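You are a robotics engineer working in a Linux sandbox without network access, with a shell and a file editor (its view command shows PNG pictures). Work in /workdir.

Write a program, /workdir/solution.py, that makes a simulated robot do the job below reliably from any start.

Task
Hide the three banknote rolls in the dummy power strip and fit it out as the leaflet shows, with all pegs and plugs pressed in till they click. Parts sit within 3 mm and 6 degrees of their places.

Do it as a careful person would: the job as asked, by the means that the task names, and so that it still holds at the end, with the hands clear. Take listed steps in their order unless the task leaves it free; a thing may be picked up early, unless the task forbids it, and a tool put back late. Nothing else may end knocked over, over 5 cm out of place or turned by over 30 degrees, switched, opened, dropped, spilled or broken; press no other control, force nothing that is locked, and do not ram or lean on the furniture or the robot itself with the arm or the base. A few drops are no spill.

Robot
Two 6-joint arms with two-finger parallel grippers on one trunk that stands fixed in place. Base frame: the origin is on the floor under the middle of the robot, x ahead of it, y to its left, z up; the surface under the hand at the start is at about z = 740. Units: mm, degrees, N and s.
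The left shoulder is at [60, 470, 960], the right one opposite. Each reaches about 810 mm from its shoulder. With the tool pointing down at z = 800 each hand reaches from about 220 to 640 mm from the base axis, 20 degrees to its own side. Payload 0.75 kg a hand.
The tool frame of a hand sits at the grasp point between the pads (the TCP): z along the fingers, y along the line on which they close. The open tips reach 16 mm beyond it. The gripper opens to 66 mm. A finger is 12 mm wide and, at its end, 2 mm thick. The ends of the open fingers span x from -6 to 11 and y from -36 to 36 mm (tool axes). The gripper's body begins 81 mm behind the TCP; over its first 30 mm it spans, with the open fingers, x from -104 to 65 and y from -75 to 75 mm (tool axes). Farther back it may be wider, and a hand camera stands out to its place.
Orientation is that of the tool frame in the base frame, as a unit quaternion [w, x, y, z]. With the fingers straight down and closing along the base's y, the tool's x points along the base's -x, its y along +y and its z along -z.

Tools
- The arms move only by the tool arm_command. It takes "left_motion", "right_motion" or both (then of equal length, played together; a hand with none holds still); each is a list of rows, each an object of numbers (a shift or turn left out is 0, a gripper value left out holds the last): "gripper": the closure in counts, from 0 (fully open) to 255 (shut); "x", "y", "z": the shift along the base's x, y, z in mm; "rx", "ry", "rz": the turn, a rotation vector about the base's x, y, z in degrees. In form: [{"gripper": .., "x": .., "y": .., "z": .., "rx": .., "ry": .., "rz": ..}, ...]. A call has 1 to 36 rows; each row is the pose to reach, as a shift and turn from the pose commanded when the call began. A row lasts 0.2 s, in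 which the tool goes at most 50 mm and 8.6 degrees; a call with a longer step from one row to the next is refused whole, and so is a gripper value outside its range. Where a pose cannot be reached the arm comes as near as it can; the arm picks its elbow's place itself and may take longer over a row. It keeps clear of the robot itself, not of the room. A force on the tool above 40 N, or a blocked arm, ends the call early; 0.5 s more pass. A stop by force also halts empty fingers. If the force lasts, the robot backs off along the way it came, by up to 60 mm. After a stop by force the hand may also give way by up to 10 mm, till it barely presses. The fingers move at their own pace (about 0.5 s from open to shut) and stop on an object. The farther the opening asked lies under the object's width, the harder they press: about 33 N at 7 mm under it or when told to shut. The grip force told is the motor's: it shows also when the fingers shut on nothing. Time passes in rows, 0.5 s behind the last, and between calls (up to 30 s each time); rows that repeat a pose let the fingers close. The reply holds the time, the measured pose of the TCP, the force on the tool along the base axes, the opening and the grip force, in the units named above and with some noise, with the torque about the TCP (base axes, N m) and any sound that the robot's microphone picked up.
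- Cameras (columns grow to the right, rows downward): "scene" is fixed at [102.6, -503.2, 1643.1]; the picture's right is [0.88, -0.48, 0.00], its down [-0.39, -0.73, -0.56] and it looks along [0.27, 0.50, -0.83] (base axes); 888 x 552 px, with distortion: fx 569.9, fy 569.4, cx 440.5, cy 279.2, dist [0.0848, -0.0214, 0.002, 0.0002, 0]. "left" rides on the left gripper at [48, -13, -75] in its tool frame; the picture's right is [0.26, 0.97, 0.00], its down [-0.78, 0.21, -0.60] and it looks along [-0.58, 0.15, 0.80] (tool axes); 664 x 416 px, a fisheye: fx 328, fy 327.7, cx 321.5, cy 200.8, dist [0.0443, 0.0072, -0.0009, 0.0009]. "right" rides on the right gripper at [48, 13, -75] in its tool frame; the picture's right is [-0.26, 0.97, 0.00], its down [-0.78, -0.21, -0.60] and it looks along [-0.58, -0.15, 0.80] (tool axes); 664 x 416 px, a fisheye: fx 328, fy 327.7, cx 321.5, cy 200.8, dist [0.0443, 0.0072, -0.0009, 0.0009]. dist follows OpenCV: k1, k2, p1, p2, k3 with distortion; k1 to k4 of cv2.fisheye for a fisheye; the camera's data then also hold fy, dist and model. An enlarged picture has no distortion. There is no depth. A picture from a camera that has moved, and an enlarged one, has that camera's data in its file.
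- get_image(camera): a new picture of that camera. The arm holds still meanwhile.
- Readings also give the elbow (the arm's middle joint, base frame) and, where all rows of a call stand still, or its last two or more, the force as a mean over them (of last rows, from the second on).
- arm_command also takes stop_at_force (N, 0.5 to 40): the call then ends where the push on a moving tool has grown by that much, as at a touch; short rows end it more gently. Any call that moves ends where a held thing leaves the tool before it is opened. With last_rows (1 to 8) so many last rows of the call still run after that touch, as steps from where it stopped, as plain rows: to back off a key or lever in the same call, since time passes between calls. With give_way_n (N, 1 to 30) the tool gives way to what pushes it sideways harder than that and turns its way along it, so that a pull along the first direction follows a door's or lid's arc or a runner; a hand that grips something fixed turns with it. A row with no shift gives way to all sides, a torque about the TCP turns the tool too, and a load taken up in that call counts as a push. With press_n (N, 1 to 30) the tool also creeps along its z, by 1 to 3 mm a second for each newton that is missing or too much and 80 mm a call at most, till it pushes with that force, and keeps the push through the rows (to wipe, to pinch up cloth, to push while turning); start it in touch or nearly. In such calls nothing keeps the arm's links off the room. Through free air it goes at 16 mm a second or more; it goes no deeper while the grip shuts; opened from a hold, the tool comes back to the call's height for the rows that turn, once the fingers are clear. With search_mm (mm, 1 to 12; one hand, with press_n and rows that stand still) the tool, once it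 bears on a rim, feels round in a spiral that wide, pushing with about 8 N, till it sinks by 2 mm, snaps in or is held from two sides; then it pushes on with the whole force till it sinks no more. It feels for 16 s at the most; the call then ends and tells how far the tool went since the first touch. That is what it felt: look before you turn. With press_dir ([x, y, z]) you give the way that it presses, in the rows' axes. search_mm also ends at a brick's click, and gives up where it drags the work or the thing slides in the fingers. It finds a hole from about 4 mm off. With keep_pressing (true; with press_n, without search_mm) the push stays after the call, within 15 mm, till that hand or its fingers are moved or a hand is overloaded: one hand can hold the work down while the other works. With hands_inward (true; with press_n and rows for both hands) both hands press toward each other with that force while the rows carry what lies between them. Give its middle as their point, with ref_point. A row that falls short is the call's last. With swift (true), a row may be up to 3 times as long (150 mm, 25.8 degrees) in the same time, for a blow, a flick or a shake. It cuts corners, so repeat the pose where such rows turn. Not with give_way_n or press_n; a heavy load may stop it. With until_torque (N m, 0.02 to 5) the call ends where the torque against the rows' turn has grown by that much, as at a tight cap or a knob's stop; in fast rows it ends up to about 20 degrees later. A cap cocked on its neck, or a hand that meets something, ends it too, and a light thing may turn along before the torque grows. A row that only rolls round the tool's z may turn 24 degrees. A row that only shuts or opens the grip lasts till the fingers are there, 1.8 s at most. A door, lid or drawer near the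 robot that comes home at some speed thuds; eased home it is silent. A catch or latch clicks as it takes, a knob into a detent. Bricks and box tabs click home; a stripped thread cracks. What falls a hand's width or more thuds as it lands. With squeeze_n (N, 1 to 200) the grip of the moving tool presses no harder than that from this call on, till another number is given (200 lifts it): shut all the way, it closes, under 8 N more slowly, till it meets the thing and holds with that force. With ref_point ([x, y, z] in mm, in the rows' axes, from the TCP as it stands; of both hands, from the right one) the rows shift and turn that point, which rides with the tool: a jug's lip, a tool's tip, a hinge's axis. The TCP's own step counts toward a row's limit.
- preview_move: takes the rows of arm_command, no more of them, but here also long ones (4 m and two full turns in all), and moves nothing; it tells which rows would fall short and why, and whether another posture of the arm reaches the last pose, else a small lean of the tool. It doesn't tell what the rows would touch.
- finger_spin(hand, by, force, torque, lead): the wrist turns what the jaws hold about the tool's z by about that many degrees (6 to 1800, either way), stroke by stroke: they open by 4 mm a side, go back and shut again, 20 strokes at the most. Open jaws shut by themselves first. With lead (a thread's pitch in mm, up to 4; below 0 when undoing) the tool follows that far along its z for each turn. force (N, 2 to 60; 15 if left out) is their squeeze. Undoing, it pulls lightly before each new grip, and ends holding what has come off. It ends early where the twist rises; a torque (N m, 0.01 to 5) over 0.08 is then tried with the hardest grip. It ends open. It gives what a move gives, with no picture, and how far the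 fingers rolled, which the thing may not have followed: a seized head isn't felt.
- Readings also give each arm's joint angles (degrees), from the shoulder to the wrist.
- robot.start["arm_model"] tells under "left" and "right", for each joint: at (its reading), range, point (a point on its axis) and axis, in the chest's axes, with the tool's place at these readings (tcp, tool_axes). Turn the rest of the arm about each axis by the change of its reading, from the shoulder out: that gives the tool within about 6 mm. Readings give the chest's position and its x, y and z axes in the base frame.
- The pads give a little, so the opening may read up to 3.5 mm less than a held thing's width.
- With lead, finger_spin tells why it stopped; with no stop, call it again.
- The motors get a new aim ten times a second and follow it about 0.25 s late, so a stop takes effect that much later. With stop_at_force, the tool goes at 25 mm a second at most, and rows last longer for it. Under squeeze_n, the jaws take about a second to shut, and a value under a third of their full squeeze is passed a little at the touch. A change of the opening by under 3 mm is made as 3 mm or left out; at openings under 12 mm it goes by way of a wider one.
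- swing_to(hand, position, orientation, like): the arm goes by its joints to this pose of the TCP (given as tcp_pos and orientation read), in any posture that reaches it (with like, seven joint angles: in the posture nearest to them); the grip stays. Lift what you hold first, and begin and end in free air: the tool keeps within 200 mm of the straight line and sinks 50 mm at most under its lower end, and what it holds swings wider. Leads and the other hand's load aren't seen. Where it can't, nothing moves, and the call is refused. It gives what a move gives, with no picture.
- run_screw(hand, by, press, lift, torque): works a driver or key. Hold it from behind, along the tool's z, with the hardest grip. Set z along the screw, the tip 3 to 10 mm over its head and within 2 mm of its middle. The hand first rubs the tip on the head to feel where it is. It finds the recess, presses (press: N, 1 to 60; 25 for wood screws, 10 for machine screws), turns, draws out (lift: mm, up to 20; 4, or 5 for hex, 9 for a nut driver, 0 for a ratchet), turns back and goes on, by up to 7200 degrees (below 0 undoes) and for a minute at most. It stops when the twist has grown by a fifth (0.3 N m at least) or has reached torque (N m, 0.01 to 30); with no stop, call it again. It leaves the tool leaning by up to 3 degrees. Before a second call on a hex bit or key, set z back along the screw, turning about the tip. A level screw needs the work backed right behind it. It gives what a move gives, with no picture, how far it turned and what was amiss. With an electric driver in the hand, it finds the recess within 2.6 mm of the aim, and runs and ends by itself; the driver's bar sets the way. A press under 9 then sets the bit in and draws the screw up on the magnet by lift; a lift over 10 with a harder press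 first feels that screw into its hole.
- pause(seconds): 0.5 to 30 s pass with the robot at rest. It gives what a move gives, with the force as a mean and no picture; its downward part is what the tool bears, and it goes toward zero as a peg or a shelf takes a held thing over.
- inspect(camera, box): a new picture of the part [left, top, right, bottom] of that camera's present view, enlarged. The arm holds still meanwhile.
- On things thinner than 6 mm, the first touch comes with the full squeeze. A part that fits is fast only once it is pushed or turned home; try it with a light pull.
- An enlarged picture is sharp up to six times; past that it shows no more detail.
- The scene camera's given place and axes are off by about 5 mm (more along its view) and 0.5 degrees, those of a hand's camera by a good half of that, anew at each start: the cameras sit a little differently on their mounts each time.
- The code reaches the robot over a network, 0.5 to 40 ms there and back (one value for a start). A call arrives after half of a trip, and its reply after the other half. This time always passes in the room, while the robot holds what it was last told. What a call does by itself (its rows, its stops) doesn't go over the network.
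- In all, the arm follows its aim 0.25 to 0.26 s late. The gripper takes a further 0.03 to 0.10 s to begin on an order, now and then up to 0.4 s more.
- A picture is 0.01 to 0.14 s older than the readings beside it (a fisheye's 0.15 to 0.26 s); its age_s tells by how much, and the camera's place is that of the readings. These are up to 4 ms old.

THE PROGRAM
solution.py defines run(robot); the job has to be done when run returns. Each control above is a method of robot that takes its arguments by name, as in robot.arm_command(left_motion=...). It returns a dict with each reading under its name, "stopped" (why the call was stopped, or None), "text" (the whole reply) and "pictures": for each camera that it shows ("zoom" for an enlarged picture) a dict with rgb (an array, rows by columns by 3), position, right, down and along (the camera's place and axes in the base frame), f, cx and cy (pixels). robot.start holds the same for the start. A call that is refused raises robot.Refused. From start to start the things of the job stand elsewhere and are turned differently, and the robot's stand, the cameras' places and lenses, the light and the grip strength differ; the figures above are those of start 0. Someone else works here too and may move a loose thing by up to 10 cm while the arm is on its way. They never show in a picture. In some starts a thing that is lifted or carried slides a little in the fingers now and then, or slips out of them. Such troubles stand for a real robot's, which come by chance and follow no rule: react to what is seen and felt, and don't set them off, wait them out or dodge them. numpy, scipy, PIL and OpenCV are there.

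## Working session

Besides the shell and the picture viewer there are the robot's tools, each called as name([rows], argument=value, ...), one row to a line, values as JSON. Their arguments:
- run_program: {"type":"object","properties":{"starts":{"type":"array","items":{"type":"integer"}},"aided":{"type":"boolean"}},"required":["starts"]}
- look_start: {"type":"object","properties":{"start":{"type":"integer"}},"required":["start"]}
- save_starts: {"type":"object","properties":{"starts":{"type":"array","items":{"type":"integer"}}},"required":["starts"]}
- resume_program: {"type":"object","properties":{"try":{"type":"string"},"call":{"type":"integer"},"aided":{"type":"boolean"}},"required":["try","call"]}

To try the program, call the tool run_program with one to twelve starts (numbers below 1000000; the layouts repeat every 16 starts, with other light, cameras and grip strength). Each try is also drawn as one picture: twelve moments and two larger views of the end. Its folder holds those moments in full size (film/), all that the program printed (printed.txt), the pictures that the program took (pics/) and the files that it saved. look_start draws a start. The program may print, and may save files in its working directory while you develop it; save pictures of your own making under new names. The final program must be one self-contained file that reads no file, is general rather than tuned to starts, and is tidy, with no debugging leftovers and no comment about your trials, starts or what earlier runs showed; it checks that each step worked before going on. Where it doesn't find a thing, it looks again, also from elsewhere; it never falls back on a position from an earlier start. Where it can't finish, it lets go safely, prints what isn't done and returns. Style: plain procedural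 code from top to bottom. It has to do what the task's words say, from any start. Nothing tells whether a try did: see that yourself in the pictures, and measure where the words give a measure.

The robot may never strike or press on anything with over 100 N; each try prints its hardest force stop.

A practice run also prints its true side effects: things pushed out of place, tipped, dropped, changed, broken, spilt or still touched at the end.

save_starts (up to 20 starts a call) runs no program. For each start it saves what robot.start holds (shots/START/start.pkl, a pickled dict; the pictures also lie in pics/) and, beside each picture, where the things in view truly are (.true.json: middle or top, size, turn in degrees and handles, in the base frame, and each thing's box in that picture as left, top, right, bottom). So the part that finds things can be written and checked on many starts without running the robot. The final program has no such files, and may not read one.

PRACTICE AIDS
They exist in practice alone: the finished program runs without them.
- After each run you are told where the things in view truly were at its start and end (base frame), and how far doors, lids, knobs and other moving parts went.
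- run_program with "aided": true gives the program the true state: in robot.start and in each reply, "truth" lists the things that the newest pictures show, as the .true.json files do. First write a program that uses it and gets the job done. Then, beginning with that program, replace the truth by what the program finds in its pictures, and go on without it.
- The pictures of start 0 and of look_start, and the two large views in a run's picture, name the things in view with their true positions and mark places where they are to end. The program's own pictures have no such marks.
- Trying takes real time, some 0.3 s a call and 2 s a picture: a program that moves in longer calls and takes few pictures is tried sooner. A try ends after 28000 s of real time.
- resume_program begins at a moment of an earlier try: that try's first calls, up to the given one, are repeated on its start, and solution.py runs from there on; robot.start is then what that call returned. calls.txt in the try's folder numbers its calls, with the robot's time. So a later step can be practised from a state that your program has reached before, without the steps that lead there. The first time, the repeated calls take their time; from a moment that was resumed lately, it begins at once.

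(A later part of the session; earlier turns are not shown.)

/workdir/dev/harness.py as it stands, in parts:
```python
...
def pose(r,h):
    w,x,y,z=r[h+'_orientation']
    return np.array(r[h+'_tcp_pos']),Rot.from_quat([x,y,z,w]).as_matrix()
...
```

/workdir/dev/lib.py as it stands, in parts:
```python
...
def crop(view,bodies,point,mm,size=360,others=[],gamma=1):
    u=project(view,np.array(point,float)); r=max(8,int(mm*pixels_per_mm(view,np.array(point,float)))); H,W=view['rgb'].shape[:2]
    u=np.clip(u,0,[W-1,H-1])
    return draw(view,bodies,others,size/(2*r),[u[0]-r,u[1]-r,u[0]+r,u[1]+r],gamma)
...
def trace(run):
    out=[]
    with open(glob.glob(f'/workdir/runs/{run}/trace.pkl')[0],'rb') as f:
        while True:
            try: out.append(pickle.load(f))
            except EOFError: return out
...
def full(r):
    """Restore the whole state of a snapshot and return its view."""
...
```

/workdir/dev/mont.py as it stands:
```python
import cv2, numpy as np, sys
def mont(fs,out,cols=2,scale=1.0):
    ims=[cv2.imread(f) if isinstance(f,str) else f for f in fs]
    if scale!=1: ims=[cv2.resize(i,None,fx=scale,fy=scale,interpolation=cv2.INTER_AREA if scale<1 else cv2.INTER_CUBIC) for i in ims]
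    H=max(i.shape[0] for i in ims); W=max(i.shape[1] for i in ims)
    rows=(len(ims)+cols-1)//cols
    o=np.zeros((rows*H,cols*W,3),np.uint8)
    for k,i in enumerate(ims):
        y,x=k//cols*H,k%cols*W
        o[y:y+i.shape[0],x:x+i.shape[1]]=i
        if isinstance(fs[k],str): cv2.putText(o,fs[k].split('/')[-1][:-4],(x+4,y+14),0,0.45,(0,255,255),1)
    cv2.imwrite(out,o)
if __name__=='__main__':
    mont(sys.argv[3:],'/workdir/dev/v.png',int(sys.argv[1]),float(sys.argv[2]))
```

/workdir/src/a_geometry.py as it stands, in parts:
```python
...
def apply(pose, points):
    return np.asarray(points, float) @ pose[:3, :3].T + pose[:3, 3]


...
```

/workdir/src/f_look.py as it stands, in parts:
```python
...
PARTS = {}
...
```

```bash
cd /workdir && cp -r src old/src_027 && for s in 0 1 2 3 4 5 10; do echo "--- $s"; grep "=== " runs/027_start$s/log.txt | awk '{n=substr($2,2); if(p!="") printf "%s:%d ", p, n-q; p=$3 ($4=="clock"?"":substr($4,1,1)); q=n}'; echo; done
```

```text
--- 0
roll1:40 roll2:36 roll3:76 deck:62 reds:67 switch:52 yellows:51 greens:126 blues:83 frame:65 leftp:84 rightp:91 charger:102 nightl:51 adaptor:88 repeller:47 stick:117 
--- 1
roll1:41 roll2:34 roll3:41 deck:63 yellows:83 blues:127 switch:38 greens:41 reds:88 frame:62 leftp:77 rightp:92 charger:87 nightl:61 repeller:52 adaptor:127 nightl:85 stick:85 
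--- 2
roll1:35 roll2:36 roll3:41 deck:60 reds:40 yellows:36 switch:36 greens:43 blues:43 frame:63 leftp:55 rightp:56 charger:89 nightl:52 adaptor:83 repeller:85 repeller:63 charger:8 stick:91 
--- 3
roll1:37 roll2:35 roll3:71 deck:96 switch:59 yellows:99 reds:50 blues:135 greens:80 frame:67 leftp:89 rightp:52 charger:75 adaptor:91 nightl:80 repeller:98 stick:95 
--- 4
roll1:34 roll2:35 roll3:80 deck:60 switch:40 yellows:299 blues:73 reds:42 greens:107 yellows:111 frame:61 leftp:51 rightp:92 charger:84 nightl:55 adaptor:51 repeller:59 stick:128 
--- 5
roll1:41 roll2:35 roll3:87 deck:88 reds:75 switch:39 greens:40 yellows:65 blues:124 frame:63 leftp:86 rightp:89 adaptor:54 charger:89 nightl:733 repeller:54 stick:72 stick:141 
--- 10
roll1:40 roll2:41 roll3:77 nightl:36 deck:61 switch:40 yellows:113 reds:41 blues:84 greens:87 frame:52 leftp:78 rightp:85 charger:92 nightl:50 adaptor:91 repeller:61 stick:100 
```

View /workdir/runs/027_start4/film.png

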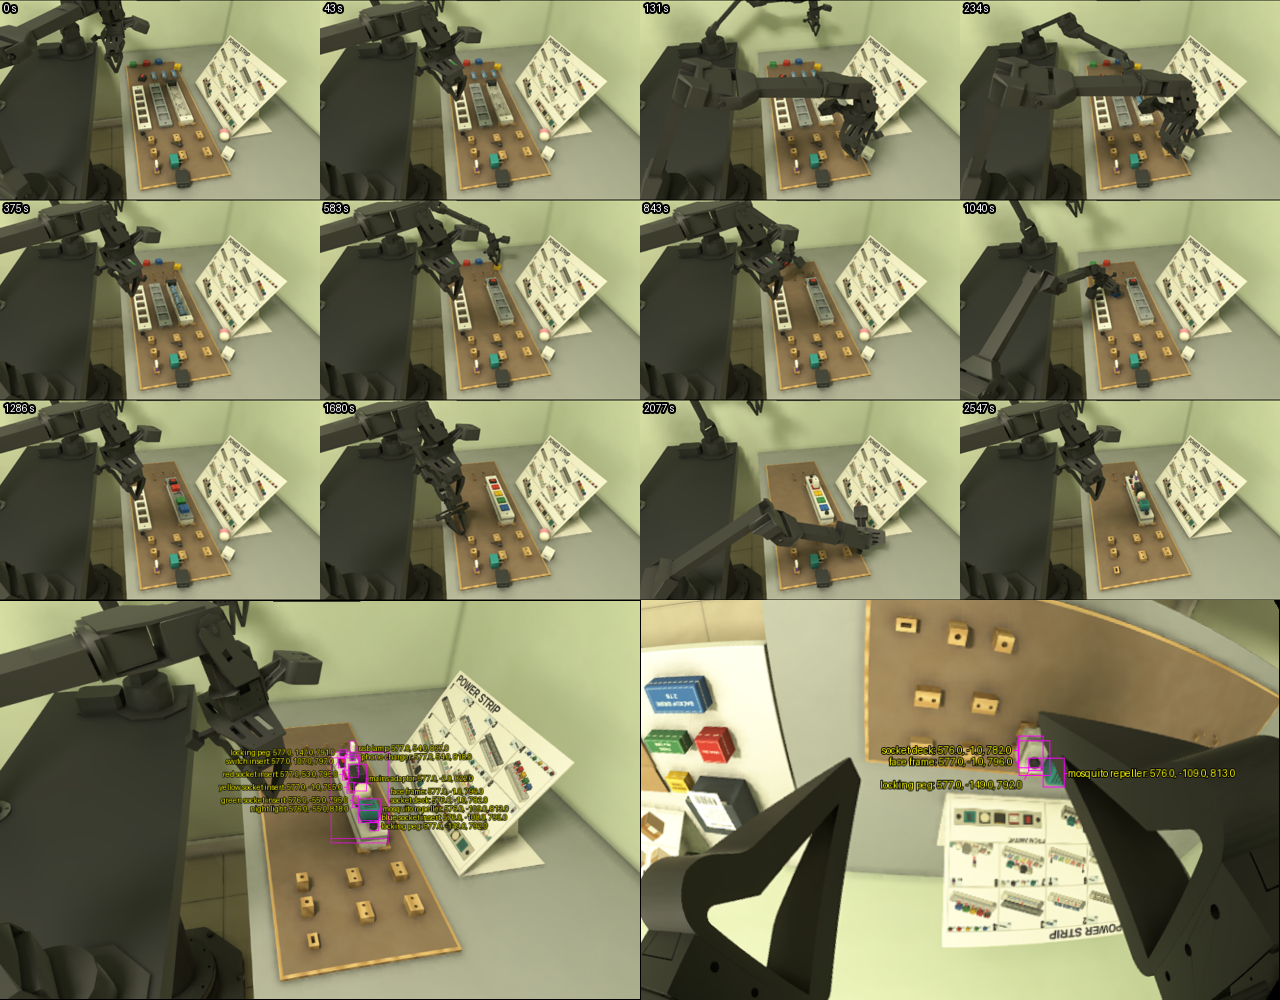

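```bash
cd /workdir && for s in 0 1 2 3 4 5 10; do echo "--- $s"; awk '/^=== /{n=$3 substr($4,1,1)} /  push /{last=$0} /heard/{h=$0; sub(/.*heard/,"",h); want=1; if(n!="")printf "%s [%s] ", n, substr(h,3,8)} /  push /&&want{sub(/trim.*/,"",last); print last; want=0} /off seat/&&want{print "(no push)"; want=0} /thumb/{print n, $0} /stopped in/{print n, substr($0,1,90)}' runs/027_start$s/log.txt | sed 's/  */ /g' | cut -c1-170; done
```

```text
--- 0
leftp [snap']] push 21.87 read [ 1.15 -2.23 31.93 -0.18 0.46 -0.56] off [-0.47 -0.54 5.72] [0. 0.01 0.04] 
rightp [snap']] push 20.0 read [ 8.18 8.15 19.17 0.06 0.15 0.31] off [0.02 0.13 4.89] [-0.13 -0.3 0.02] 
chargerc [snap']] push 8.0 read [-4.65 7.4 11.63 0.01 -0.13 0.14] off [-1.3 1.18 1.35] [ 0.16 0.15 -0.02] 
nightl [snap']] push 18.0 read [-9.06 -9.5 18.75 -0.08 0.05 0.04] off [ 0.42 -0.92 3.88] [-0.12 -0.03 0.1 ] 
adaptorc [snap']] push 22.0 read [ 8.28 -9.01 21.92 0.31 -0.48 0.07] off [0.18 1.14 2.61] [ 0.05 0.16 -0.1 ] 
repellerc [snap']] push 18.0 read [-8.34 1.31 20.97 0.68 0.29 0.02] off [-1.11 1.05 2.39] [-0.18 0.03 0.03] 
stickc [snap']] push 15.0 read [-11.13 -9.01 15.57 0.56 -0.25 -0.19] off [-0.36 -1.24 2.74] [-0.55 0.06 -0.16] 
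--- 1
leftp [snap']] push 18.0 read [-11.63 -1.26 23.1 0.06 -0.08 0.25] off [-0.99 0.58 4.63] [ 0.53 -0.15 -0.36] 
rightp [snap']] push 18.0 read [-5.06 0. 24.26 0.19 0.11 0.28] off [-0.76 0.61 3.37] [-0.11 -0.13 0.14] 
chargerc [snap']] push 18.0 read [ 7.09 -8.22 16.19 0.3 -0.49 0.13] off [-0.32 0.39 2.48] [-0.19 0.1 0.16] 
repellerc [snap']] push 26.0 read [-8.28 6.52 24.47 0.5 -0.44 -0.5 ] off [-1.01 1.24 4.16] [-0.11 0.05 -0.18] 
adaptorc [snap']] push 20.0 read [-1.7 6.36 20.09 -0.33 -0.32 -0.36] off [-0.77 0.95 2.7 ] [0.41 0.21 0.18] 
nightl [snap']] push 12.0 read [11.4 7.33 9.61 0.47 0.19 0.25] off [-0.99 -0.2 5.57] [-0.55 -0.32 -0.04] 
stickc [snap']] push 12.0 read [ 3.22 -2.44 14.68 -0.22 0.26 -0.32] off [-1.13 -0.26 1.09] [ 0.02 0.18 -0.29] 
--- 2
leftp [snap']] push 18.0 read [-9.84 -1.66 26.12 -0.59 0.53 -0.22] off [-0.13 -0.72 4.21] [0.08 0.13 0.04] 
rightp [snap']] push 15.0 read [-9.76 -2.26 18.07 0.48 0.38 0.04] off [-1.12 0.79 4.1 ] [-0.32 0.07 0.11] 
chargerc [snap']] push 12.0 read [-0.25 5.63 12.42 -0.01 -0.29 0.05] off [-0.39 0.9 2.15] [ 0.11 0.29 -0.14] 
nightl [snap']] push 20.0 read [ 4.29 5.13 17.87 0.51 0.02 -0.15] off [ 0.24 -0.3 2.92] [ 0.15 0.23 -0.24] 
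adaptorc [snap']] push 22.0 read [ 7.39 -3.63 21.79 0.18 -0.23 0.2 ] off [-1.01 0.94 2.67] [-0. 0.42 0.02] 
repellerc [snap']] push 26.0 read [-9.47 0.33 23.62 0.64 -0.05 -0.19] off [-1.79 -1.39 0.48] [-0.38 0.23 0.16] 
repellerc thumb right -15.0 45.0 0.17
repellerc #918 arm_command stopped in row 3 (right hand): the force on the tool passed its lim
stickc [snap']] push 12.0 read [-4.1 -0.91 12.94 -0.34 -0.09 0.13] off [-0.72 0.39 0.84] [0.35 0.14 0.05] 
--- 3
deckc #203 arm_command stopped in row 5 (left hand): the held thing left the tool; the com
leftp [snap']] push 20.0 read [-13.76 0.92 26.72 0.12 -0.13 0.41] off [-0.15 -0.21 3.57] [ 0.19 -0.2 -0.17] 
rightp [snap']] push 20.0 read [-11.75 1.25 27.64 -0.15 0.03 -0.17] off [-1.02 -0.2 5.02] [-0.71 -0.35 0.15] 
chargerc [snap']] push 12.0 read [-4.42 6.73 12.5 -0.32 -0.6 -0.41] off [-0.77 1.04 1.82] [0.38 0.28 0.09] 
adaptorc [snap']] push 24.0 read [-10.87 16.22 26.5 0.2 -0.31 -0.15] off [-1.38 0.19 3.75] [ 0.36 0.16 -0. ] 
nightl [snap']] push 18.0 read [10.1 7.3 18.41 0.02 -0.63 -0.63] off [ 0.56 -0.89 5.44] [-0.06 0.3 0.19] 
repellerc [snap']] push 15.0 read [ 3.92 3.54 15.56 0.4 0.3 0.26] off [-0.53 1.49 1.68] [-0.45 -0.36 0.15] 
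stickc [snap']] push 12.0 read [-11.42 3.02 14.9 -0.52 0.01 0.02] off [-0.72 -0.1 1.14] [0.15 0.31 0.05] 
--- 4
leftp [snap']] push 18.0 read [ 5.76 -1.14 21.43 -0.05 0. -0.25] off [-0.17 1.24 2.59] [ 0.05 -0.08 -0.31] 
rightp [snap']] push 26.0 read [-1.39 1.98 29.2 0.81 0.22 0.32] off [0.37 1.3 5.24] [ 0.78 0.4 -0.69] 
chargerc [snap']] push 20.0 read [ 3.46 0.66 20.26 -0.17 -0.55 -0.22] off [-0.46 1.29 3.93] [0.11 0.28 0.19] 
nightl [snap']] push 26.0 read [ 0.51 -4.84 22.79 0.32 -0.25 0.35] off [-3.8 -1.51 -7.49] [-0.42 0.97 0.63] 
adaptorc [snap']] push 20.0 read [16.05 15.52 20.41 0.03 -0.28 -0.15] off [-0.57 -1.76 3.6 ] [ 0.17 0.28 -0.38] 
repellerc [snap']] push 24.0 read [11.04 13.12 24.27 0.13 0.07 0.05] off [-1.31 1.37 5.32] [-0.32 -0.22 0.27] 
stickc [snap']] push 12.0 read [ 16.6 -10.62 4.4 -0.45 0.02 -0.03] off [-1.44 1.24 3.13] [ 0.53 -0.43 -0.05] 
--- 5
leftp [snap']] push 18.0 read [ 1.25 -2.59 21.58 -0.27 0.16 -0.26] off [-0.8 -0.49 4.81] [ 0.27 -0.06 -0.11] 
rightp [snap']] push 18.0 read [-3.81 4.84 17.05 -0.02 -0.15 -0.33] off [-2.17 -0.52 3.7 ] [-0.58 0.2 0.12] 
adaptorc [snap']] push 18.0 read [11.71 16.37 17.88 0.13 -0.3 0.02] off [ 0.38 -0.62 5.25] [ 0.76 0.28 -0.35] 
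chargerc [snap']] push 12.0 read [ 8.54 -4.89 16.1 -0.3 0. -0.28] off [ 0.03 -0.89 0.58] [-0.38 -0.14 0.09] 
nightl [snap']] nightl #1744 arm_command stopped in row 12 (right hand): the force on the tool passed its l
(no push)
repellerc [snap']] push 22.0 read [-10.74 2.02 23.72 0.47 -0.18 -0.43] off [-0.99 0.82 1.81] [-0.04 -0.02 -0.01] 
stickc [thud']] (no push)
--- 10
leftp [snap']] push 18.0 read [-9.65 -2.35 17.81 0.02 -0.24 0.31] off [-1.7 0.4 4.37] [ 0.47 0.28 -0.13] 
rightp [snap']] push 18.0 read [-5.12 -1.88 22.3 0.27 0.29 0.37] off [-1.14 -1.18 3.54] [-0.39 0.11 0.16] 
chargerc [snap']] push 15.0 read [ 16.59 -14.15 15.28 -0.24 -0.25 -0.1 ] off [-0.64 0.99 3.94] [-0.05 -0.07 0.01] 
nightl [snap']] push 15.0 read [ 5.95 4.07 16.62 0.29 0.03 0. ] off [-0.15 -0.36 5.29] [-0.39 -0.25 -0.02] 
adaptorc [snap']] push 20.0 read [ -4.73 -10.3 21.19 -0.18 -0.5 -0.17] off [ 0.29 -1.82 3.89] [-0.17 0.27 0.03] 
repellerc [snap']] push 26.0 read [-13.37 4.11 18.89 0.74 -0.79 -0.64] off [-2.5 -1.29 2.29] [-0.32 0.2 0.48] 
stickc [snap']] push 12.0 read [ 18.79 -10.14 11.12 -0.17 0.11 -0.22] off [-0.87 0.68 3.27] [ 0.24 -0.05 -0.23] 
```

```bash
cd /workdir && f(){ awk -v a="$2" -v b="$3" '/^=== /{n=substr($2,2)+0} n>=a&&n<b' runs/$1/log.txt | grep -v "  over\|  width \|   found" | sed 's/innov.*//; s/trim.*//; s/  */ /g' | cut -c1-${W:-170}; }; grep "=== " runs/027_start2/log.txt | tail -6; f 027_start2 810 970
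```

```text
=== #728 adaptor clock 1197.3 cpu 110.52
=== #811 repeller clock 1328.0 cpu 116.23
=== #896 repeller clock 1491.7 cpu 126.01
=== #959 charger clock 1619.6 cpu 132.85
=== #967 stick clock 1642.9 cpu 133.73
=== #1058 end clock 1801.6 cpu 143.74
=== #811 repeller clock 1328.0 cpu 116.23
repeller 0 1328.0
 close repeller 0.88 1.0
 off seat [-116.52 -305.23 -39.53 -74.66 61.04 -61.37] 0
 plan 1.7 8 40 [('right', ([-0.63, -0.13, -0.76]))] [-114.65 -413.1 19.42]
 there repeller 0.89 0.77
 there repeller 0.88 0.78
 miss 0.48 [([ 0.27, 0.47, -0.43, -0.49, 0.5 , -0.04])]
 widths [39.0] 40
 grip right 0.83 0.83 [ 0.6 0.21 1.04 -1.4 -0.37 -0.33] 
 place True 8 0.0 1.27
 grip right 0.96 0.96 [-0.13 0.02 0.17 0.04 -0.21 0.21] 
 grip right 0.96 0.96 [-0.04 -0.04 0.08 0.14 -0.09 0.13] 
 grip right 0.93 0.93 [ 0. -0.04 0.06 0.05 0.05 0.01] 
 settle 0 0.2 [-0. 0.]
 grip right 0.96 0.96 [ 0.02 -0.02 0.04 -0.01 -0.09 -0.05] 
 push 0.0 read [-13.59 -10. 6.9 -0.12 0.24 0.3 ] off [ 0.69 2.73 12.1 ] [0.13 0.19 0.58] 
 push 4.0 read [18.88 15.62 -5.09 0.25 0.09 0.3 ] off [-0.55 1.38 12.01] [ 0.07 -0.26 0.13] 
 push 8.0 read [ 9.47 10.44 7.43 0.29 -0.18 0.15] off [-0.47 1.38 12.15] [ 0.19 -0.43 0.18] 
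 push 12.0 read [-7.07 -0.94 10.32 0.29 -0.42 -0.2 ] off [-1.21 -0.57 7.38] [-0.34 0.3 0.2 ] 
 push 15.0 read [ 9.32 9.51 15.58 0.58 -0.01 0.22] off [-1.2 0.02 5.4 ] [ 0.09 -0.09 0.08] 
 push 18.0 read [-9.36 -2.62 19.06 0.54 -0.26 -0.16] off [-1.19 0.19 5.71] [-0.1 0.01 0.18] 
 push 20.0 read [ 1.49 4.46 21.5 0.36 0.11 0.41] off [-1.03 0.4 5.3 ] [-0.09 -0.05 0.19] 
 push 22.0 read [ 7.3 9.5 22.1 0.22 0.12 0.52] off [-0.86 0.57 3.01] [-0.12 0.02 -0.02] 
 push 24.0 read [ 6.29 9.56 25.75 0.13 -0.07 0.24] off [-0.81 0.64 3.25] [ 0.07 0.05 -0.02] 
 push 26.0 read [ 3.18 6.69 27.37 0.35 0.29 0.35] off [-0.7 0.85 3.5 ] [ 0.18 0.14 -0.12] 
 #852 arm_command None ['heard: snap']
 push 26.0 read [-9.47 0.33 23.62 0.64 -0.05 -0.19] off [-1.79 -1.39 0.48] [-0.38 0.23 0.16] 
 there repeller 0.6 0.91
 off seat [-0.87 -0.11 -2.76 -0.02 -0.63 -0.46] 1
 check charger 1.0 0.95
 check adaptor 0.05 0.91
 check night light 0.94 0.8
 check repeller 1.0 0.6
=== #896 repeller clock 1491.7 cpu 126.01
repeller 0 1491.7
 close repeller 1.01 1.0
 off seat [-3.33 -2.12 -4.04 0. 2.36 0.21] 1
 thumb right -15.0 45.0 0.17
 there repeller 0.93 0.5
 stands [-1.02 -1.23 -3.7 1.45 -2.72 0.11]
 touch [[0.94 0.97 4.07]]
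 push 0.0 read [16.64 19.2 5.08 -0.25 0.32 0. ] off [-1.5 -1.02 0.32] [ 1.39 -1.33 0.05] 
 push 4.0 read [-18.58 -20.32 6.41 0.13 -0.14 0.02] off [-2.03 -1.68 0.62] [-0.26 0.4 -0.13] 
 push 8.0 read [-11.11 -12.45 13.06 -0.24 0.4 0. ] off [-0.14 -0.38 0.75] [-0.12 0.12 -0.13] 
 push 12.0 read [ 2.62 3.2 13.02 0.32 -0.11 0.01] off [-0.83 -0.86 0.96] [ 0.04 -0.05 -0.1 ] 
 push 15.0 read [-13.84 -16.75 16.15 0.32 -0.03 -0.03] off [-0.93 -0.98 1.12] [-0.2 0.25 -0.11] 
 push 18.0 read [-15.2 -17.25 19.31 0.15 -0.15 -0.04] off [-0.79 -0.87 1.33] [-0.15 0.3 0.23] 
 push 20.0 read [-3.32 -4.24 24.61 0.18 -0.13 0.05] off [-0.48 -0.54 1.31] [-0.16 0.06 0.01] 
 push 22.0 read [-10.56 -12.34 23.54 0.13 -0.2 0. ] off [-0.47 -0.54 1.55] [-0.12 0.27 -0.1 ] 
 push 24.0 read [ 6.07 7.3 25.84 0.06 0.08 -0.01] off [-0.2 -0.35 1.72] [-0.05 0.19 -0.08] 
 #918 arm_command stopped in row 3 (right hand): the force on the tool passed its limit at 40 N (the readings are from after the stop); the commanded pose is now the meas
 there repeller 0.78 0.82
 off seat [ 0.71 -0.67 -2.76 0.36 0.47 0.06] 2
 check charger 1.0 0.48
 check adaptor 0.09 0.96
 check night light 0.93 0.89
 check repeller 1.0 0.82
=== #959 charger clock 1619.6 cpu 132.85
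charger 0 1619.6
 close charger 0.9 0.99
 off seat [ 1.09 0.15 0.16 -0.57 0.38 0.59] 1
 check charger 1.0 0.96
 check adaptor 0.1 0.98
 check night light 0.96 0.94
 check repeller 1.0 0.81
=== #967 stick clock 1642.9 cpu 133.73
stick 0 1642.9
 close stick 1.05 0.85
 off seat [-170.98 -419.13 -87.8 0.42 0.15 0.86] 0
 plan 3.78 8 9 [('right', ([ 0. , -0.64, -0.77]))] [-169.82 -365.05 13.28]
 there stick 0.66 0.72
 there stick 0.71 0.93
 miss 0.39 [([ 0.2 , 0.35, -0.34, -0.03, 0.14, -0.3 ])]
 widths [8.1] 9
 grip right 0.77 0.77 [-0.46 -0.11 -0.2 0.23 0.36 0.36] 
 place False 8 0.0 3.44
 grip right 0.49 0.49 [-0.06 -0.02 0.01 -0.02 -0.11 0.09] 
 grip right 0.39 0.39 [-0.04 -0.02 0.07 -0.07 -0. 0.13] 
 grip right 0.41 0.41 [-0.03 -0.05 0.02 -0.01 -0.02 0.06] 
stick 1 1692.6
 close stick 0.91 0.89
 off seat [ -82.36 -152.51 -91.68 69.14 -69.13 -68.42] 0
 plan 1.21 8 9 [('left', ([ 0.71, 0. , -0.71]))] [-81.19 -98.44 9.4 ]
 there stick 0.65 0.95
 there stick 0.81 0.93
 miss 0.76 [([ 0.39, 0.62, 0.44, -0.15, -0.13, 0.19])]
 widths [8.1] 9
 grip left 0.73 0.73 [-0.1 -0.12 -0.22 0.52 -0.3 -0.1 ] 
 place True 8 0.0 0.59
 grip left 0.6 0.6 [ 0.04 -0.05 0.02 0.07 0.12 0.01] 
 grip left 0.66 0.66 [ 0.03 -0.03 -0.02 0.1 0.05 -0.06] 
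 grip left 0.65 0.65 [ 0.04 -0.02 -0.02 0.04 0.06 -0.03] 
 settle 0 0.37 [-0. -0.]
 grip left 0.66 0.66 [ 0.02 -0.01 -0.03 0.03 0.03 -0.03] 
 push 0.0 read [ 4.07 -0.87 9.8 -0.07 0.27 -0.27] off [ 0.95 -0.98 5.9 ] [-0.8 0.01 1.16] 
 push 4.0 read [-11.91 4.24 5.89 -0.02 -0.29 0.32] off [-0.29 0.02 4.77] [-0.14 0.19 0.04] 
 push 8.0 read [ 7.97 -2.63 11.8 -0.13 0.01 0.02] off [ 0.2 -0.65 3.95] [-0.05 -0.34 -0.02] 
 #1046 arm_command None ['heard: snap']
 push 12.0 read [-4.1 -0.91 12.94 -0.34 -0.09 0.13] off [-0.72 0.39 0.84] [0.35 0.14 0.05] 
 there stick 0.84 0.54
 off seat [ 0.37 0.29 -1.43 -0.17 1.04 -0.09] 1
 check stick 0.99 0.82
UNDONE [] setbacks 1
```

```bash
cd /workdir && cat > dev/f.sh <<'EOF'
#!/bin/bash
# f.sh RUN FROMCALL TOCALL : sections whose checkpoint call is in range
awk -v a="$2" -v b="$3" '/^=== /{n=substr($2,2)+0} n>=a&&n<b' /workdir/runs/$1/log.txt | grep -v "  over\|  width \|   found${X:+\\|$X}" | sed 's/innov.*//; s/trim.*//; s/  */ /g' | cut -c1-${W:-150}
EOF
chmod +x dev/f.sh; grep "=== " runs/027_start5/log.txt | tail -6; X="settle" dev/f.sh 027_start5 1010 1760 | awk '!/grip/||c++%4==0' | head -90; cat dev/sh.py dev/pg.py
```

```text
=== #928 charger clock 1568.1 cpu 118.68
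=== #1017 night light clock 1723.3 cpu 126.95
=== #1750 repeller clock 2725.1 cpu 167.62
=== #1804 stick clock 2827.3 cpu 171.35
=== #1876 stick clock 2979.1 cpu 180.41
=== #2017 end clock 3193.8 cpu 190.84
=== #1017 night light clock 1723.3 cpu 126.95
night light 0 1723.3
 close night light 0.88 0.99
 off seat [ 67.01 -182.93 -36.5 96.73 -5.54 -7.02] 0
 plan 2.08 8 40 [('right', ([-0.12, 0.75, -0.65]))] [ 69.3 -237.35 22.42]
 there night light 0.31 0.86
 there night light 0.78 0.93
 miss 0.4 [([ 0.16, 0.03, -1.05, -0.12, 0.3 , -0.4 ])]
 widths [38.4] 40
 grip right 0.86 0.86 [ 1.33 -0.22 1.54 0.64 2.47 0.67] 
 place True 8 0.0 0.7
 grip right 0.97 0.97 [-0. 0. -0. -0.01 -0.04 -0.03] 
 grip right 0.95 0.95 [-0.02 0. -0.02 -0. -0.13 -0.02] 
 SETBACK it does not go into its seat
night light 1 1900.9
 place True 8 0.0 0.88
 grip right 0.92 0.92 [-0.01 0. -0.03 -0. -0.12 -0.03] 
 grip right 0.91 0.91 [-0.01 0.02 -0.03 -0. -0.18 -0.03] 
 SETBACK it does not go into its seat
night light 2 2037.1
 place True 8 0.0 0.91
 grip right 0.94 0.94 [-0.01 0. -0.03 0. -0.12 -0.03] 
 grip right 0.93 0.93 [ 0. 0. -0.02 0.01 -0.05 -0.03] 
 SETBACK it does not go into its seat
 place False 8 0.0 3.6
night light 3 2192.9
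 close night light 0.91 0.98
 off seat [-168.42 -60.15 -37.03 90.97 34.05 16.63] 0
 plan 1.73 8 38 [('right', ([-0.5 , 0.54, -0.67]))] [-166.88 -114.84 21.84]
 there night light 0.62 0.93
 there night light 0.95 0.95
 miss 0.52 [([-0.17, -0.09, -1.28, -0.27, -0.07, 0.25])]
 widths [38.4] 38
 grip right 0.88 0.88 [-0.13 -0.03 -0.31 -0.04 -0.43 -0.11] 
 place True 8 0.0 0.79
 grip right 0.93 0.93 [ 0.01 0. 0. -0.01 0.01 -0.05] 
 grip right 0.85 0.85 [ 0.02 -0. -0.01 -0.03 0.01 -0.07] 
 SETBACK it does not go into its seat
night light 4 2348.6
 place True 8 0.0 0.83
 grip right 0.81 0.81 [-0.02 0.01 -0.01 -0.03 -0.02 -0.04] 
 grip right 0.84 0.84 [-0. 0.02 0.03 -0.02 0.01 -0.02] 
 SETBACK it does not go into its seat
night light 5 2464.7
 place True 8 0.0 0.84
 grip right 0.95 0.95 [ 0.01 0. -0. 0. 0.02 -0. ] 
 grip right 0.91 0.91 [-0.02 -0.03 -0.04 -0. -0.13 0.05] 
 SETBACK it does not go into its seat
 place False 8 0.0 3.37
night light 6 2627.3
 close night light 0.92 0.99
 off seat [-173.47 -57.24 -39.35 86.24 25.9 20.29] 0
 plan 1.97 8 38 [('right', ([-0.57, 0.55, -0.61]))] [-171.06 -111.82 19.89]
 there night light 0.52 0.96
 there night light 0.97 0.91
 miss 0.55 [([-0.34, -0.62, -0.09, 0.73, -1.15, 0.28])]
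 widths [38.4] 38
 grip right 0.72 0.72 [ 1.23 0.73 0.87 -1.03 1.44 -0.79] 
 place True 8 0.0 0.52
 grip right 0.85 0.85 [ 0.14 0.02 -0.06 -0.07 0.16 -0.07] 
 push 0.0 read [-21.13 -14.75 5.15 -0.03 -0.05 -0.03] off [ 1.91 3.34 11.16] [-0.02 0.29 -0.43] 
 push 4.0 read [22.23 18.92 -2.75 0. 0.05 0.13] off [-0.17 0.26 8.68] [ 0.07 -0.03 0.43] 
 push 8.0 read [ 8.7 8.05 5.01 0.44 -0.54 -0.13] off [-0.33 -1.18 6.56] [-0.2 -0.29 0.23] 
 push 12.0 read [-3.75 -1.8 14.06 0.11 -0.34 0.07] off [ 0.14 -0.4 5.88] [-0.01 -0.15 0.12] 
 push 15.0 read [ 9.8 7.85 17.42 0.12 -0.01 0.3 ] off [ 0.33 -0.21 6.19] [-0.07 0.03 0.22] 
 push 18.0 read [26.02 20.53 12.7 0.27 -0.1 0.24] off [-0.05 -1.03 6.94] [-0.04 -0.13 0.16] 
 push 19.93 read [ 1.55 1.85 19.96 0.39 -0.28 0.06] off [-0.05 -1.04 6.74] [-0.21 -0.31 0.29] 
 push 21.93 read [-3.37 -1.39 21.77 0.27 -0.71 -0.13] off [-1.25 -1.31 5.33] [-0.34 0.46 -0.23] 
 push 23.93 read [11.48 9.32 28.54 0.06 -0.29 0.15] off [-0.91 -0.96 5.37] [-0.14 0.34 -0.15] 
 push 25.93 read [-3.1 -2.51 28.99 0.31 -0.2 -0.12] off [-0.69 -0.47 5.53] [-0.03 0.24 -0.07] 
 #1744 arm_command stopped in row 12 (right hand): the force on the tool passed its limit at 40 N (the readings are from after the stop); the commande
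 there night light 0.97 0.93
 off seat [-1.8 0.48 0.08 -0.19 -0.87 0. ] 1
=== #1750 repeller clock 2725.1 cpu 167.62
repeller 0 2725.1
 close repeller 0.89 1.0
 off seat [-220.82 -201.84 -41.8 77.97 -53.94 -54.19] 0
 plan 2.74 2 40 [('right', ([ 0.54, 0.2 , -0.82]))] [-219.6 -310.38 16.85]
 there repeller 0.67 0.87
 there repeller 0.95 0.86
 miss 0.47 [([ 0.4 , -0.18, 0.66, -0. , 0.08, 0.33])]
 widths [38.9] 40
 place True 8 0.0 0.86
 grip right 0.94 0.94 [-0.04 -0.02 0.03 0.01 0.05 0.03] 
 push 0.0 read [-17.82 -8.96 7.83 -0.13 -0.1 -0.19] off [0.21 0.85 9.51] [ 0.36 1.2 -0.24] 
 push 4.0 read [18.06 9.94 -3.98 0.26 0.05 0. ] off [-0.52 0.59 9.41] [-0.02 -0.34 0.04] 
 push 8.0 read [-7.55 -1.78 9.65 0.35 -0.03 0.14] off [-0.9 0.55 6.57] [-0.42 -0.08 -0.25] 
 push 12.0 read [-6.85 -0.75 15.39 0.04 -0.14 -0.28] off [-0.74 0.97 4.73] [ 0.2 0.33 -0.01] 
 push 15.0 read [14.38 9.73 13.28 0.48 0.26 0.08] off [-0.61 1.39 4.43] [-0.06 0.02 -0.22] 
 push 18.0 read [-9.48 0.19 21.3 0.39 -0.16 -0.52] off [-0.66 1.6 4.81] [-0.17 -0.12 0.22] 
from lib import *
# sh.py run name [tags] [indices] [scale]
R=[r for r in trace(sys.argv[1]) if r['view'] is not None and sys.argv[2] in r.get('name',r['tag'])]
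print([(i,r['call'],r['tag'],r['view']['camera'][0]) for i,r in enumerate(R)])
idx=eval(sys.argv[3]); sc=float(sys.argv[4]) if len(sys.argv)>4 else 1; box=eval(sys.argv[5]) if len(sys.argv)>5 else None
ims=[overlay(R[i],sc,box) for i in idx]
mont(ims,'v.png',max(1,1340//ims[0].shape[1]),1)
from lib import *
R=[r for r in trace(sys.argv[1]) if r['view'] is not None]
calls=eval(sys.argv[2]); name=sys.argv[3]; mm=float(sys.argv[4]) if len(sys.argv)>4 else 35
ims=[]
for c in calls:
    r=min(R,key=lambda r:abs(r['call']-c)); v=full(r); p=PARTS[r['name']] if r.get('name') in PARTS else PARTS[name]
    pt=apply(seat_pose(p),(0,0,12))
    im=crop(v,[body(p)] if p['pose'] is not None and not os.environ.get('RAW') else [],pt,mm,330,gamma=.7); im=cv2.resize(im,(330,330)); cv2.putText(im,'#%d %s'%(r['call'],r['tag']),(4,14),0,.5,(0,255,0),1); ims.append(im)
    T=r['truth']; T=T['things'] if isinstance(T,dict) else T
    print(r['call'],[(t['name'][:9],t['centre'],t['tilt']) for t in T or [] if any(w in t['name'] for w in sys.argv[5:])])
mont(ims,'v.png',4,1)
```

```bash
cd /workdir/dev && cat > pc.py <<'EOF'
from lib import *
# pc.py RUN PART "[calls]" mm : crops round the part itself, raw and with overlay
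R=[r for r in trace(sys.argv[1]) if r['view'] is not None]
name=sys.argv[2]; calls=eval(sys.argv[3]); mm=float(sys.argv[4]); ims=[]; size=int(os.environ.get('S',260))
print([(r['call'],r['tag'][0]) for r in R if name in r.get('name','') or min(calls)<=r['call']<=max(calls) and r['tag']=='at'][:80])
for c in calls:
    r=min(R,key=lambda r:abs(r['call']-c)); v=full(r); p=PARTS[name]; pose=p['pose'] if p['pose'] is not None else p['last']
    pt=apply(pose,p['middle'])
    im=crop(v,[(p['shape'],pose)] if not os.environ.get('RAW') else [],pt,mm,size,gamma=.75); im=cv2.resize(im,(size,size)); cv2.putText(im,'#%d %s'%(r['call'],r['tag']),(4,14),0,.5,(0,255,0),1); ims.append(im)
    T=r['truth']; T=T['things'] if isinstance(T,dict) else T
    print(r['call'],'est z',pose[:3,2],'y',pose[:3,1],[{k:t[k] for k in t if k not in ('name','box')} for t in T or [] if any(w in t['name'] for w in sys.argv[5:])])
mont(ims,'v.png',1300//size,1)
EOF
OMP_NUM_THREADS=1 S=320 python pc.py 027_start5 "night light" "[1020,1023,1028,1036,1039,1048,1400,1420]" 42 night | cut -c1-420
```

```text
[(1020, 'a'), (1022, 'w'), (1025, 'w'), (1033, 'l'), (1035, 'l'), (1039, 'l'), (1043, 'l'), (1054, 'l'), (1075, 'l'), (1086, 'l'), (1107, 'l'), (1118, 'l'), (1142, 'l'), (1147, 'l'), (1151, 'l'), (1162, 'l'), (1183, 'l'), (1194, 'l'), (1215, 'l'), (1226, 'l'), (1250, 'l'), (1253, 'l'), (1255, 'l'), (1264, 'l'), (1285, 'l'), (1296, 'l'), (1317, 'l'), (1327, 'l'), (1352, 'l'), (1357, 'l'), (1361, 'l'), (1370, 'a'), (13
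1020 est z [-0.19 -0.98 -0.06] y [-0.   -0.06  1.  ] [{'centre': [596.0, -199.0, 769.0], 'size': [40.0, 40.0, 61.0], 'yaw': -38.0, 'tilt': 97, 'foot_top_z': [741.0, 796.0]}]
1022 est z [-0.14 -0.98 -0.12] y [ 0.   -0.13  0.99] [{'centre': [596.0, -199.0, 769.0], 'size': [40.0, 40.0, 61.0], 'yaw': -38.0, 'tilt': 97, 'foot_top_z': [741.0, 796.0]}]
1025 est z [-0.14 -0.98 -0.12] y [ 0.   -0.12  0.99] [{'centre': [596.0, -199.0, 769.0], 'size': [40.0, 40.0, 61.0], 'yaw': -38.0, 'tilt': 97, 'foot_top_z': [741.0, 796.0]}]
1035 est z [0.03 0.14 0.99] y [ 0.01 -0.99  0.14] [{'centre': [532.0, -7.0, 866.0], 'size': [40.0, 40.0, 61.0], 'yaw': -97.0, 'tilt': 6, 'foot_top_z': [834.0, 899.0]}]
1039 est z [0.01 0.01 1.  ] y [-0.01 -1.    0.01] [{'centre': [529.0, -4.0, 848.0], 'size': [40.0, 40.0, 61.0], 'yaw': -98.0, 'tilt': 2, 'foot_top_z': [817.0, 879.0]}]
1043 est z [0.01 0.02 1.  ] y [-0.01 -1.    0.02] [{'centre': [528.0, -3.0, 841.0], 'size': [40.0, 40.0, 61.0], 'yaw': -98.0, 'tilt': 2, 'foot_top_z': [810.0, 872.0]}]
1398 est z [-0.   -0.01  1.  ] y [-0.01 -1.   -0.01] [{'centre': [529.0, -2.0, 836.0], 'size': [40.0, 40.0, 61.0], 'yaw': -97.0, 'tilt': 1, 'foot_top_z': [804.0, 867.0]}]
1419 est z [-0.01 -0.02  1.  ] y [-0.01 -1.   -0.02] [{'centre': [529.0, -1.0, 835.0], 'size': [40.0, 40.0, 61.0], 'yaw': -98.0, 'tilt': 1, 'foot_top_z': [804.0, 866.0]}]
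```

View /workdir/dev/v.png

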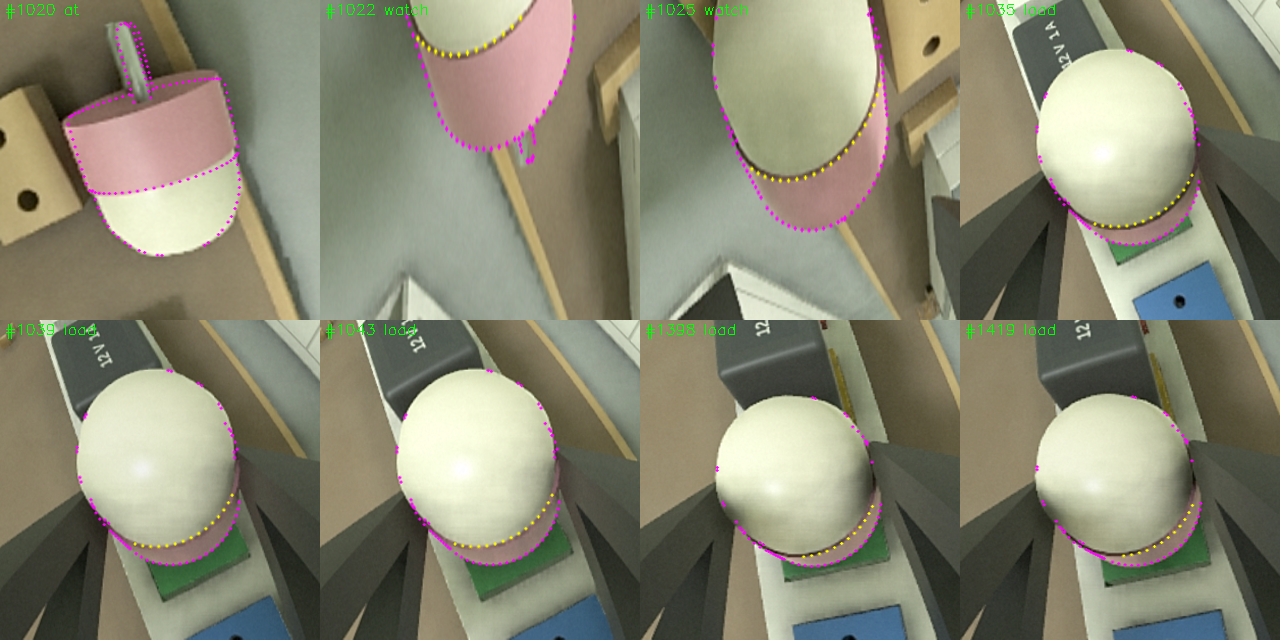

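```bash
cd /workdir && X="settle" dev/f.sh 027_start5 1804 2100 | awk '!/grip/||c++%1==0' | head -70; echo; grep "=== " runs/027_start1/log.txt | tail -7;  X="settle" dev/f.sh 027_start1 900 930 | head -40
```

```text
=== #1804 stick clock 2827.3 cpu 171.35
stick 0 2827.3
 close stick 0.98 0.83
 off seat [-172.06 -417.54 -87.63 1.01 0.24 0. ] 0
 plan 3.78 8 9 [('right', ([-0. , -0.63, -0.78]))] [-170.01 -364.56 13.42]
 there stick 0.73 0.89
 there stick 0.66 0.98
 miss 0.31 [([ 0.18, 0.06, -0.37, 0.64, -0.5 , -0.11])]
 widths [8.1] 9
 grip right 0.89 0.89 [-0.24 -0.07 -0.08 0.1 0.92 0.3 ] 
 place False 8 0.0 3.43
 grip right 0.76 0.76 [-0.08 0.11 -0.03 -0.1 -0.09 -0.21] 
 grip right 0.41 0.79 [-21.39 -0.02 -9.94 0.06 7.07 0.05] 
 SETBACK it slid in the fingers
stick 1 2867.3
 SETBACK there is no place to put it
stick 2 2870.7
 SETBACK there is no place to put it
 SETBACK there is no place to put it
 SETBACK there is no place to put it
 SETBACK there is no place to put it
 #1836 arm_command None ['heard: thud']
=== #1876 stick clock 2979.1 cpu 180.41
stick 0 2979.1
 close stick 0.91 0.92
 off seat [-142.57 -94. -92.49 -69.12 -68.93 68.8 ] 0
 plan 1.26 8 9 [('left', ([ 0.57, -0. , -0.82]))] [-140.52 -41.01 8.56]
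 there stick 0.71 0.85
 there stick 0.89 0.89
 miss 0.54 [([ 0.18, -0.43, 0.07, -0.34, -0.37, 0.59])]
 widths [8.1] 9
 grip left 0.71 0.71 [ 0.09 -0.2 0.13 -0.67 -0.07 0.61] 
 place True 8 0.0 0.8
 grip left 0.64 0.64 [ 0.01 -0.11 -0.03 0.13 0.04 0.09] 
 grip left 0.61 0.61 [ 0.12 -0.02 -0.07 -0.04 0.18 0.05] 
 grip left 0.62 0.62 [ 0.1 -0.02 -0.09 0. 0.1 0.03] 
 grip left 0.62 0.62 [ 0.01 -0.02 -0.04 -0.03 -0. -0.02] 
 grip left 0.63 0.63 [ 0. -0. -0.04 -0.03 -0.01 -0.02] 
 grip left 0.63 0.63 [ 0.01 0.02 -0.04 -0.02 -0. -0.04] 
 grip left 0.61 0.61 [ 0.01 0.02 -0.03 -0.03 0. -0.03] 
 grip left 0.61 0.61 [ 0.01 0.01 -0.03 -0.03 -0. -0.03] 
 SETBACK it does not go into its seat
stick 1 3145.3
 place False 8 0.0 3.1
 grip left 0.85 0.85 [ 0.03 0.01 0.01 -0.09 0. -0.01] 
 grip left 0.85 0.85 [ 0.01 0.02 0.01 -0.05 0. -0.01] 
 grip left 0.84 0.84 [-0.02 0.01 0.01 -0.02 0.01 -0. ] 
UNDONE ['stick'] setbacks 15
=== #2017 end clock 3193.8 cpu 190.84

=== #827 charger clock 1379.6 cpu 116.0
=== #914 night light clock 1528.2 cpu 124.55
=== #975 repeller clock 1645.1 cpu 140.18
=== #1027 adaptor clock 1729.3 cpu 142.99
=== #1154 night light clock 1967.6 cpu 159.0
=== #1239 stick clock 2122.5 cpu 170.96
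=== #1324 end clock 2278.1 cpu 181.44
=== #914 night light clock 1528.2 cpu 124.55
night light 0 1528.2
 close night light 0.92 0.99
 off seat [ 56.87 -157.51 -38.89 -89.43 10.06 -9.58] 0
 plan 3.58 8 40 [('right', ([ 0.08, 0.42, -0.9 ]))] [ 58.61 -210.83 19.85]
 there night light 0.94 0.95
 there night light 0.97 0.98
 miss 0.39 [([-0.4 , 0.03, -0.61, 0.18, -0.43, 0.25])]
 widths [38.6] 40
 grip right 0.85 0.85 [ 0.01 -0.03 0.01 -0.28 0.08 0.2 ] 
 place False 8 0.0 3.07
 grip right 0.87 0.87 [ 0.01 0.01 -0.01 -0.17 0.06 0.11] 
 grip right 0.89 0.89 [-0. 0.01 -0.03 0. 0.02 0. ] 
 grip right 0.93 0.93 [ 0. 0.02 -0.02 0.06 0. -0.01] 
night light 1 1583.0
 close night light 0.92 0.98
 off seat [-178.99 60.01 -36.3 -94.16 26.2 -21.54] 0
 plan 1.53 8 38 [('left', ([-0.43, -0.72, -0.55]))] [-177.25 6.69 22.44]
 there night light 0.44 1.01
 there night light 0.97 0.92
 miss 0.38 [([ 0.4 , -0.19, -0.37, 0.12, 0.27, -0.24])]
 widths [38.3] 38
 grip left 0.53 0.53 [ 0.51 0.91 0.22 -0.82 0.33 -0.57] 
 place True 8 0.0 0.59
 grip left 0.8 0.89 [ 6.28 -0.13 2.06 0.19 16.49 0.14] 
 SETBACK it slid in the fingers
night light 2 1627.3
 SETBACK there is no place to put it
 SETBACK there is no place to put it
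 SETBACK there is no place to put it
 SETBACK there is no place to put it
```

```bash
cd /workdir/dev && export OMP_NUM_THREADS=1; S=320 python pc.py 027_start5 stick "[1820,1822,1826,1900,1905,1930,1960,2010]" 45 usb | cut -c1-330; cp v.png v2.png; S=320 python pc.py 027_start1 "night light" "[950,955,958,966,968,970]" 42 night | cut -c1-330
```

```text
[(1808, 'w'), (1812, 'w'), (1817, 'l'), (1819, 'l'), (1824, 'l'), (1839, 'a'), (1842, 'a'), (1844, 'a'), (1847, 'a'), (1850, 'a'), (1853, 'a'), (1855, 'a'), (1857, 'a'), (1859, 'a'), (1862, 'a'), (1865, 'a'), (1867, 'a'), (1869, 'a'), (1871, 'a'), (1873, 'a'), (1875, 'a'), (1879, 'a'), (1882, 'w'), (1887, 'w'), (1894, 'l'), (189
1819 est z [-1.  0. -0.] y [-0.    0.01  1.  ] []
1824 est z [-0.99  0.01  0.13] y [0.13 0.02 0.99] []
1824 est z [-0.99  0.01  0.13] y [0.13 0.02 0.99] []
1901 est z [ 0.03 -0.01  1.  ] y [-0.01  1.    0.01] []
1905 est z [ 0.06 -0.01  1.  ] y [-0.01  1.    0.01] []
1935 est z [0.03 0.01 1.  ] y [-0.01  1.   -0.01] []
1965 est z [0.02 0.02 1.  ] y [-0.01  1.   -0.02] []
2012 est z [-0.87 -0.49 -0.01] y [-0.02  0.01  1.  ] []
[(919, 'w'), (923, 'w'), (931, 'l'), (933, 'l'), (935, 'l'), (938, 'l'), (952, 'w'), (956, 'w'), (963, 'l'), (966, 'l'), (1159, 'w'), (1163, 'w'), (1169, 'l'), (1171, 'l'), (1176, 'l'), (1180, 'l'), (1194, 'w'), (1196, 'w'), (1206, 'l'), (1208, 'l'), (1211, 'l'), (1215, 'l'), (1224, 'l'), (1232, 'w')]
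949 est z [ 0.49  0.87 -0.05] y [-0.03 -0.05 -1.  ] [{'centre': [356.0, 66.0, 769.0], 'size': [40.0, 40.0, 61.0], 'yaw': 53.0, 'tilt': 97, 'foot_top_z': [745.0, 793.0]}]
956 est z [ 0.49  0.86 -0.13] y [-0.08 -0.1  -0.99] [{'centre': [356.0, 66.0, 769.0], 'size': [40.0, 40.0, 61.0], 'yaw': 53.0, 'tilt': 97, 'foot_top_z': [745.0, 793.0]}]
956 est z [ 0.49  0.86 -0.13] y [-0.08 -0.1  -0.99] [{'centre': [356.0, 66.0, 769.0], 'size': [40.0, 40.0, 61.0], 'yaw': 53.0, 'tilt': 97, 'foot_top_z': [745.0, 793.0]}]
966 est z [-0.01  0.26  0.96] y [-0.   -0.96  0.26] [{'centre': [531.0, -3.0, 866.0], 'size': [40.0, 40.0, 61.0], 'yaw': 90.0, 'tilt': 2, 'foot_top_z': [835.0, 897.0]}]
966 est z [-0.01  0.26  0.96] y [-0.   -0.96  0.26] [{'centre': [531.0, -3.0, 866.0], 'size': [40.0, 40.0, 61.0], 'yaw': 90.0, 'tilt': 2, 'foot_top_z': [835.0, 897.0]}]
966 est z [-0.01  0.26  0.96] y [-0.   -0.96  0.26] [{'centre': [531.0, -3.0, 866.0], 'size': [40.0, 40.0, 61.0], 'yaw': 90.0, 'tilt': 2, 'foot_top_z': [835.0, 897.0]}]
```

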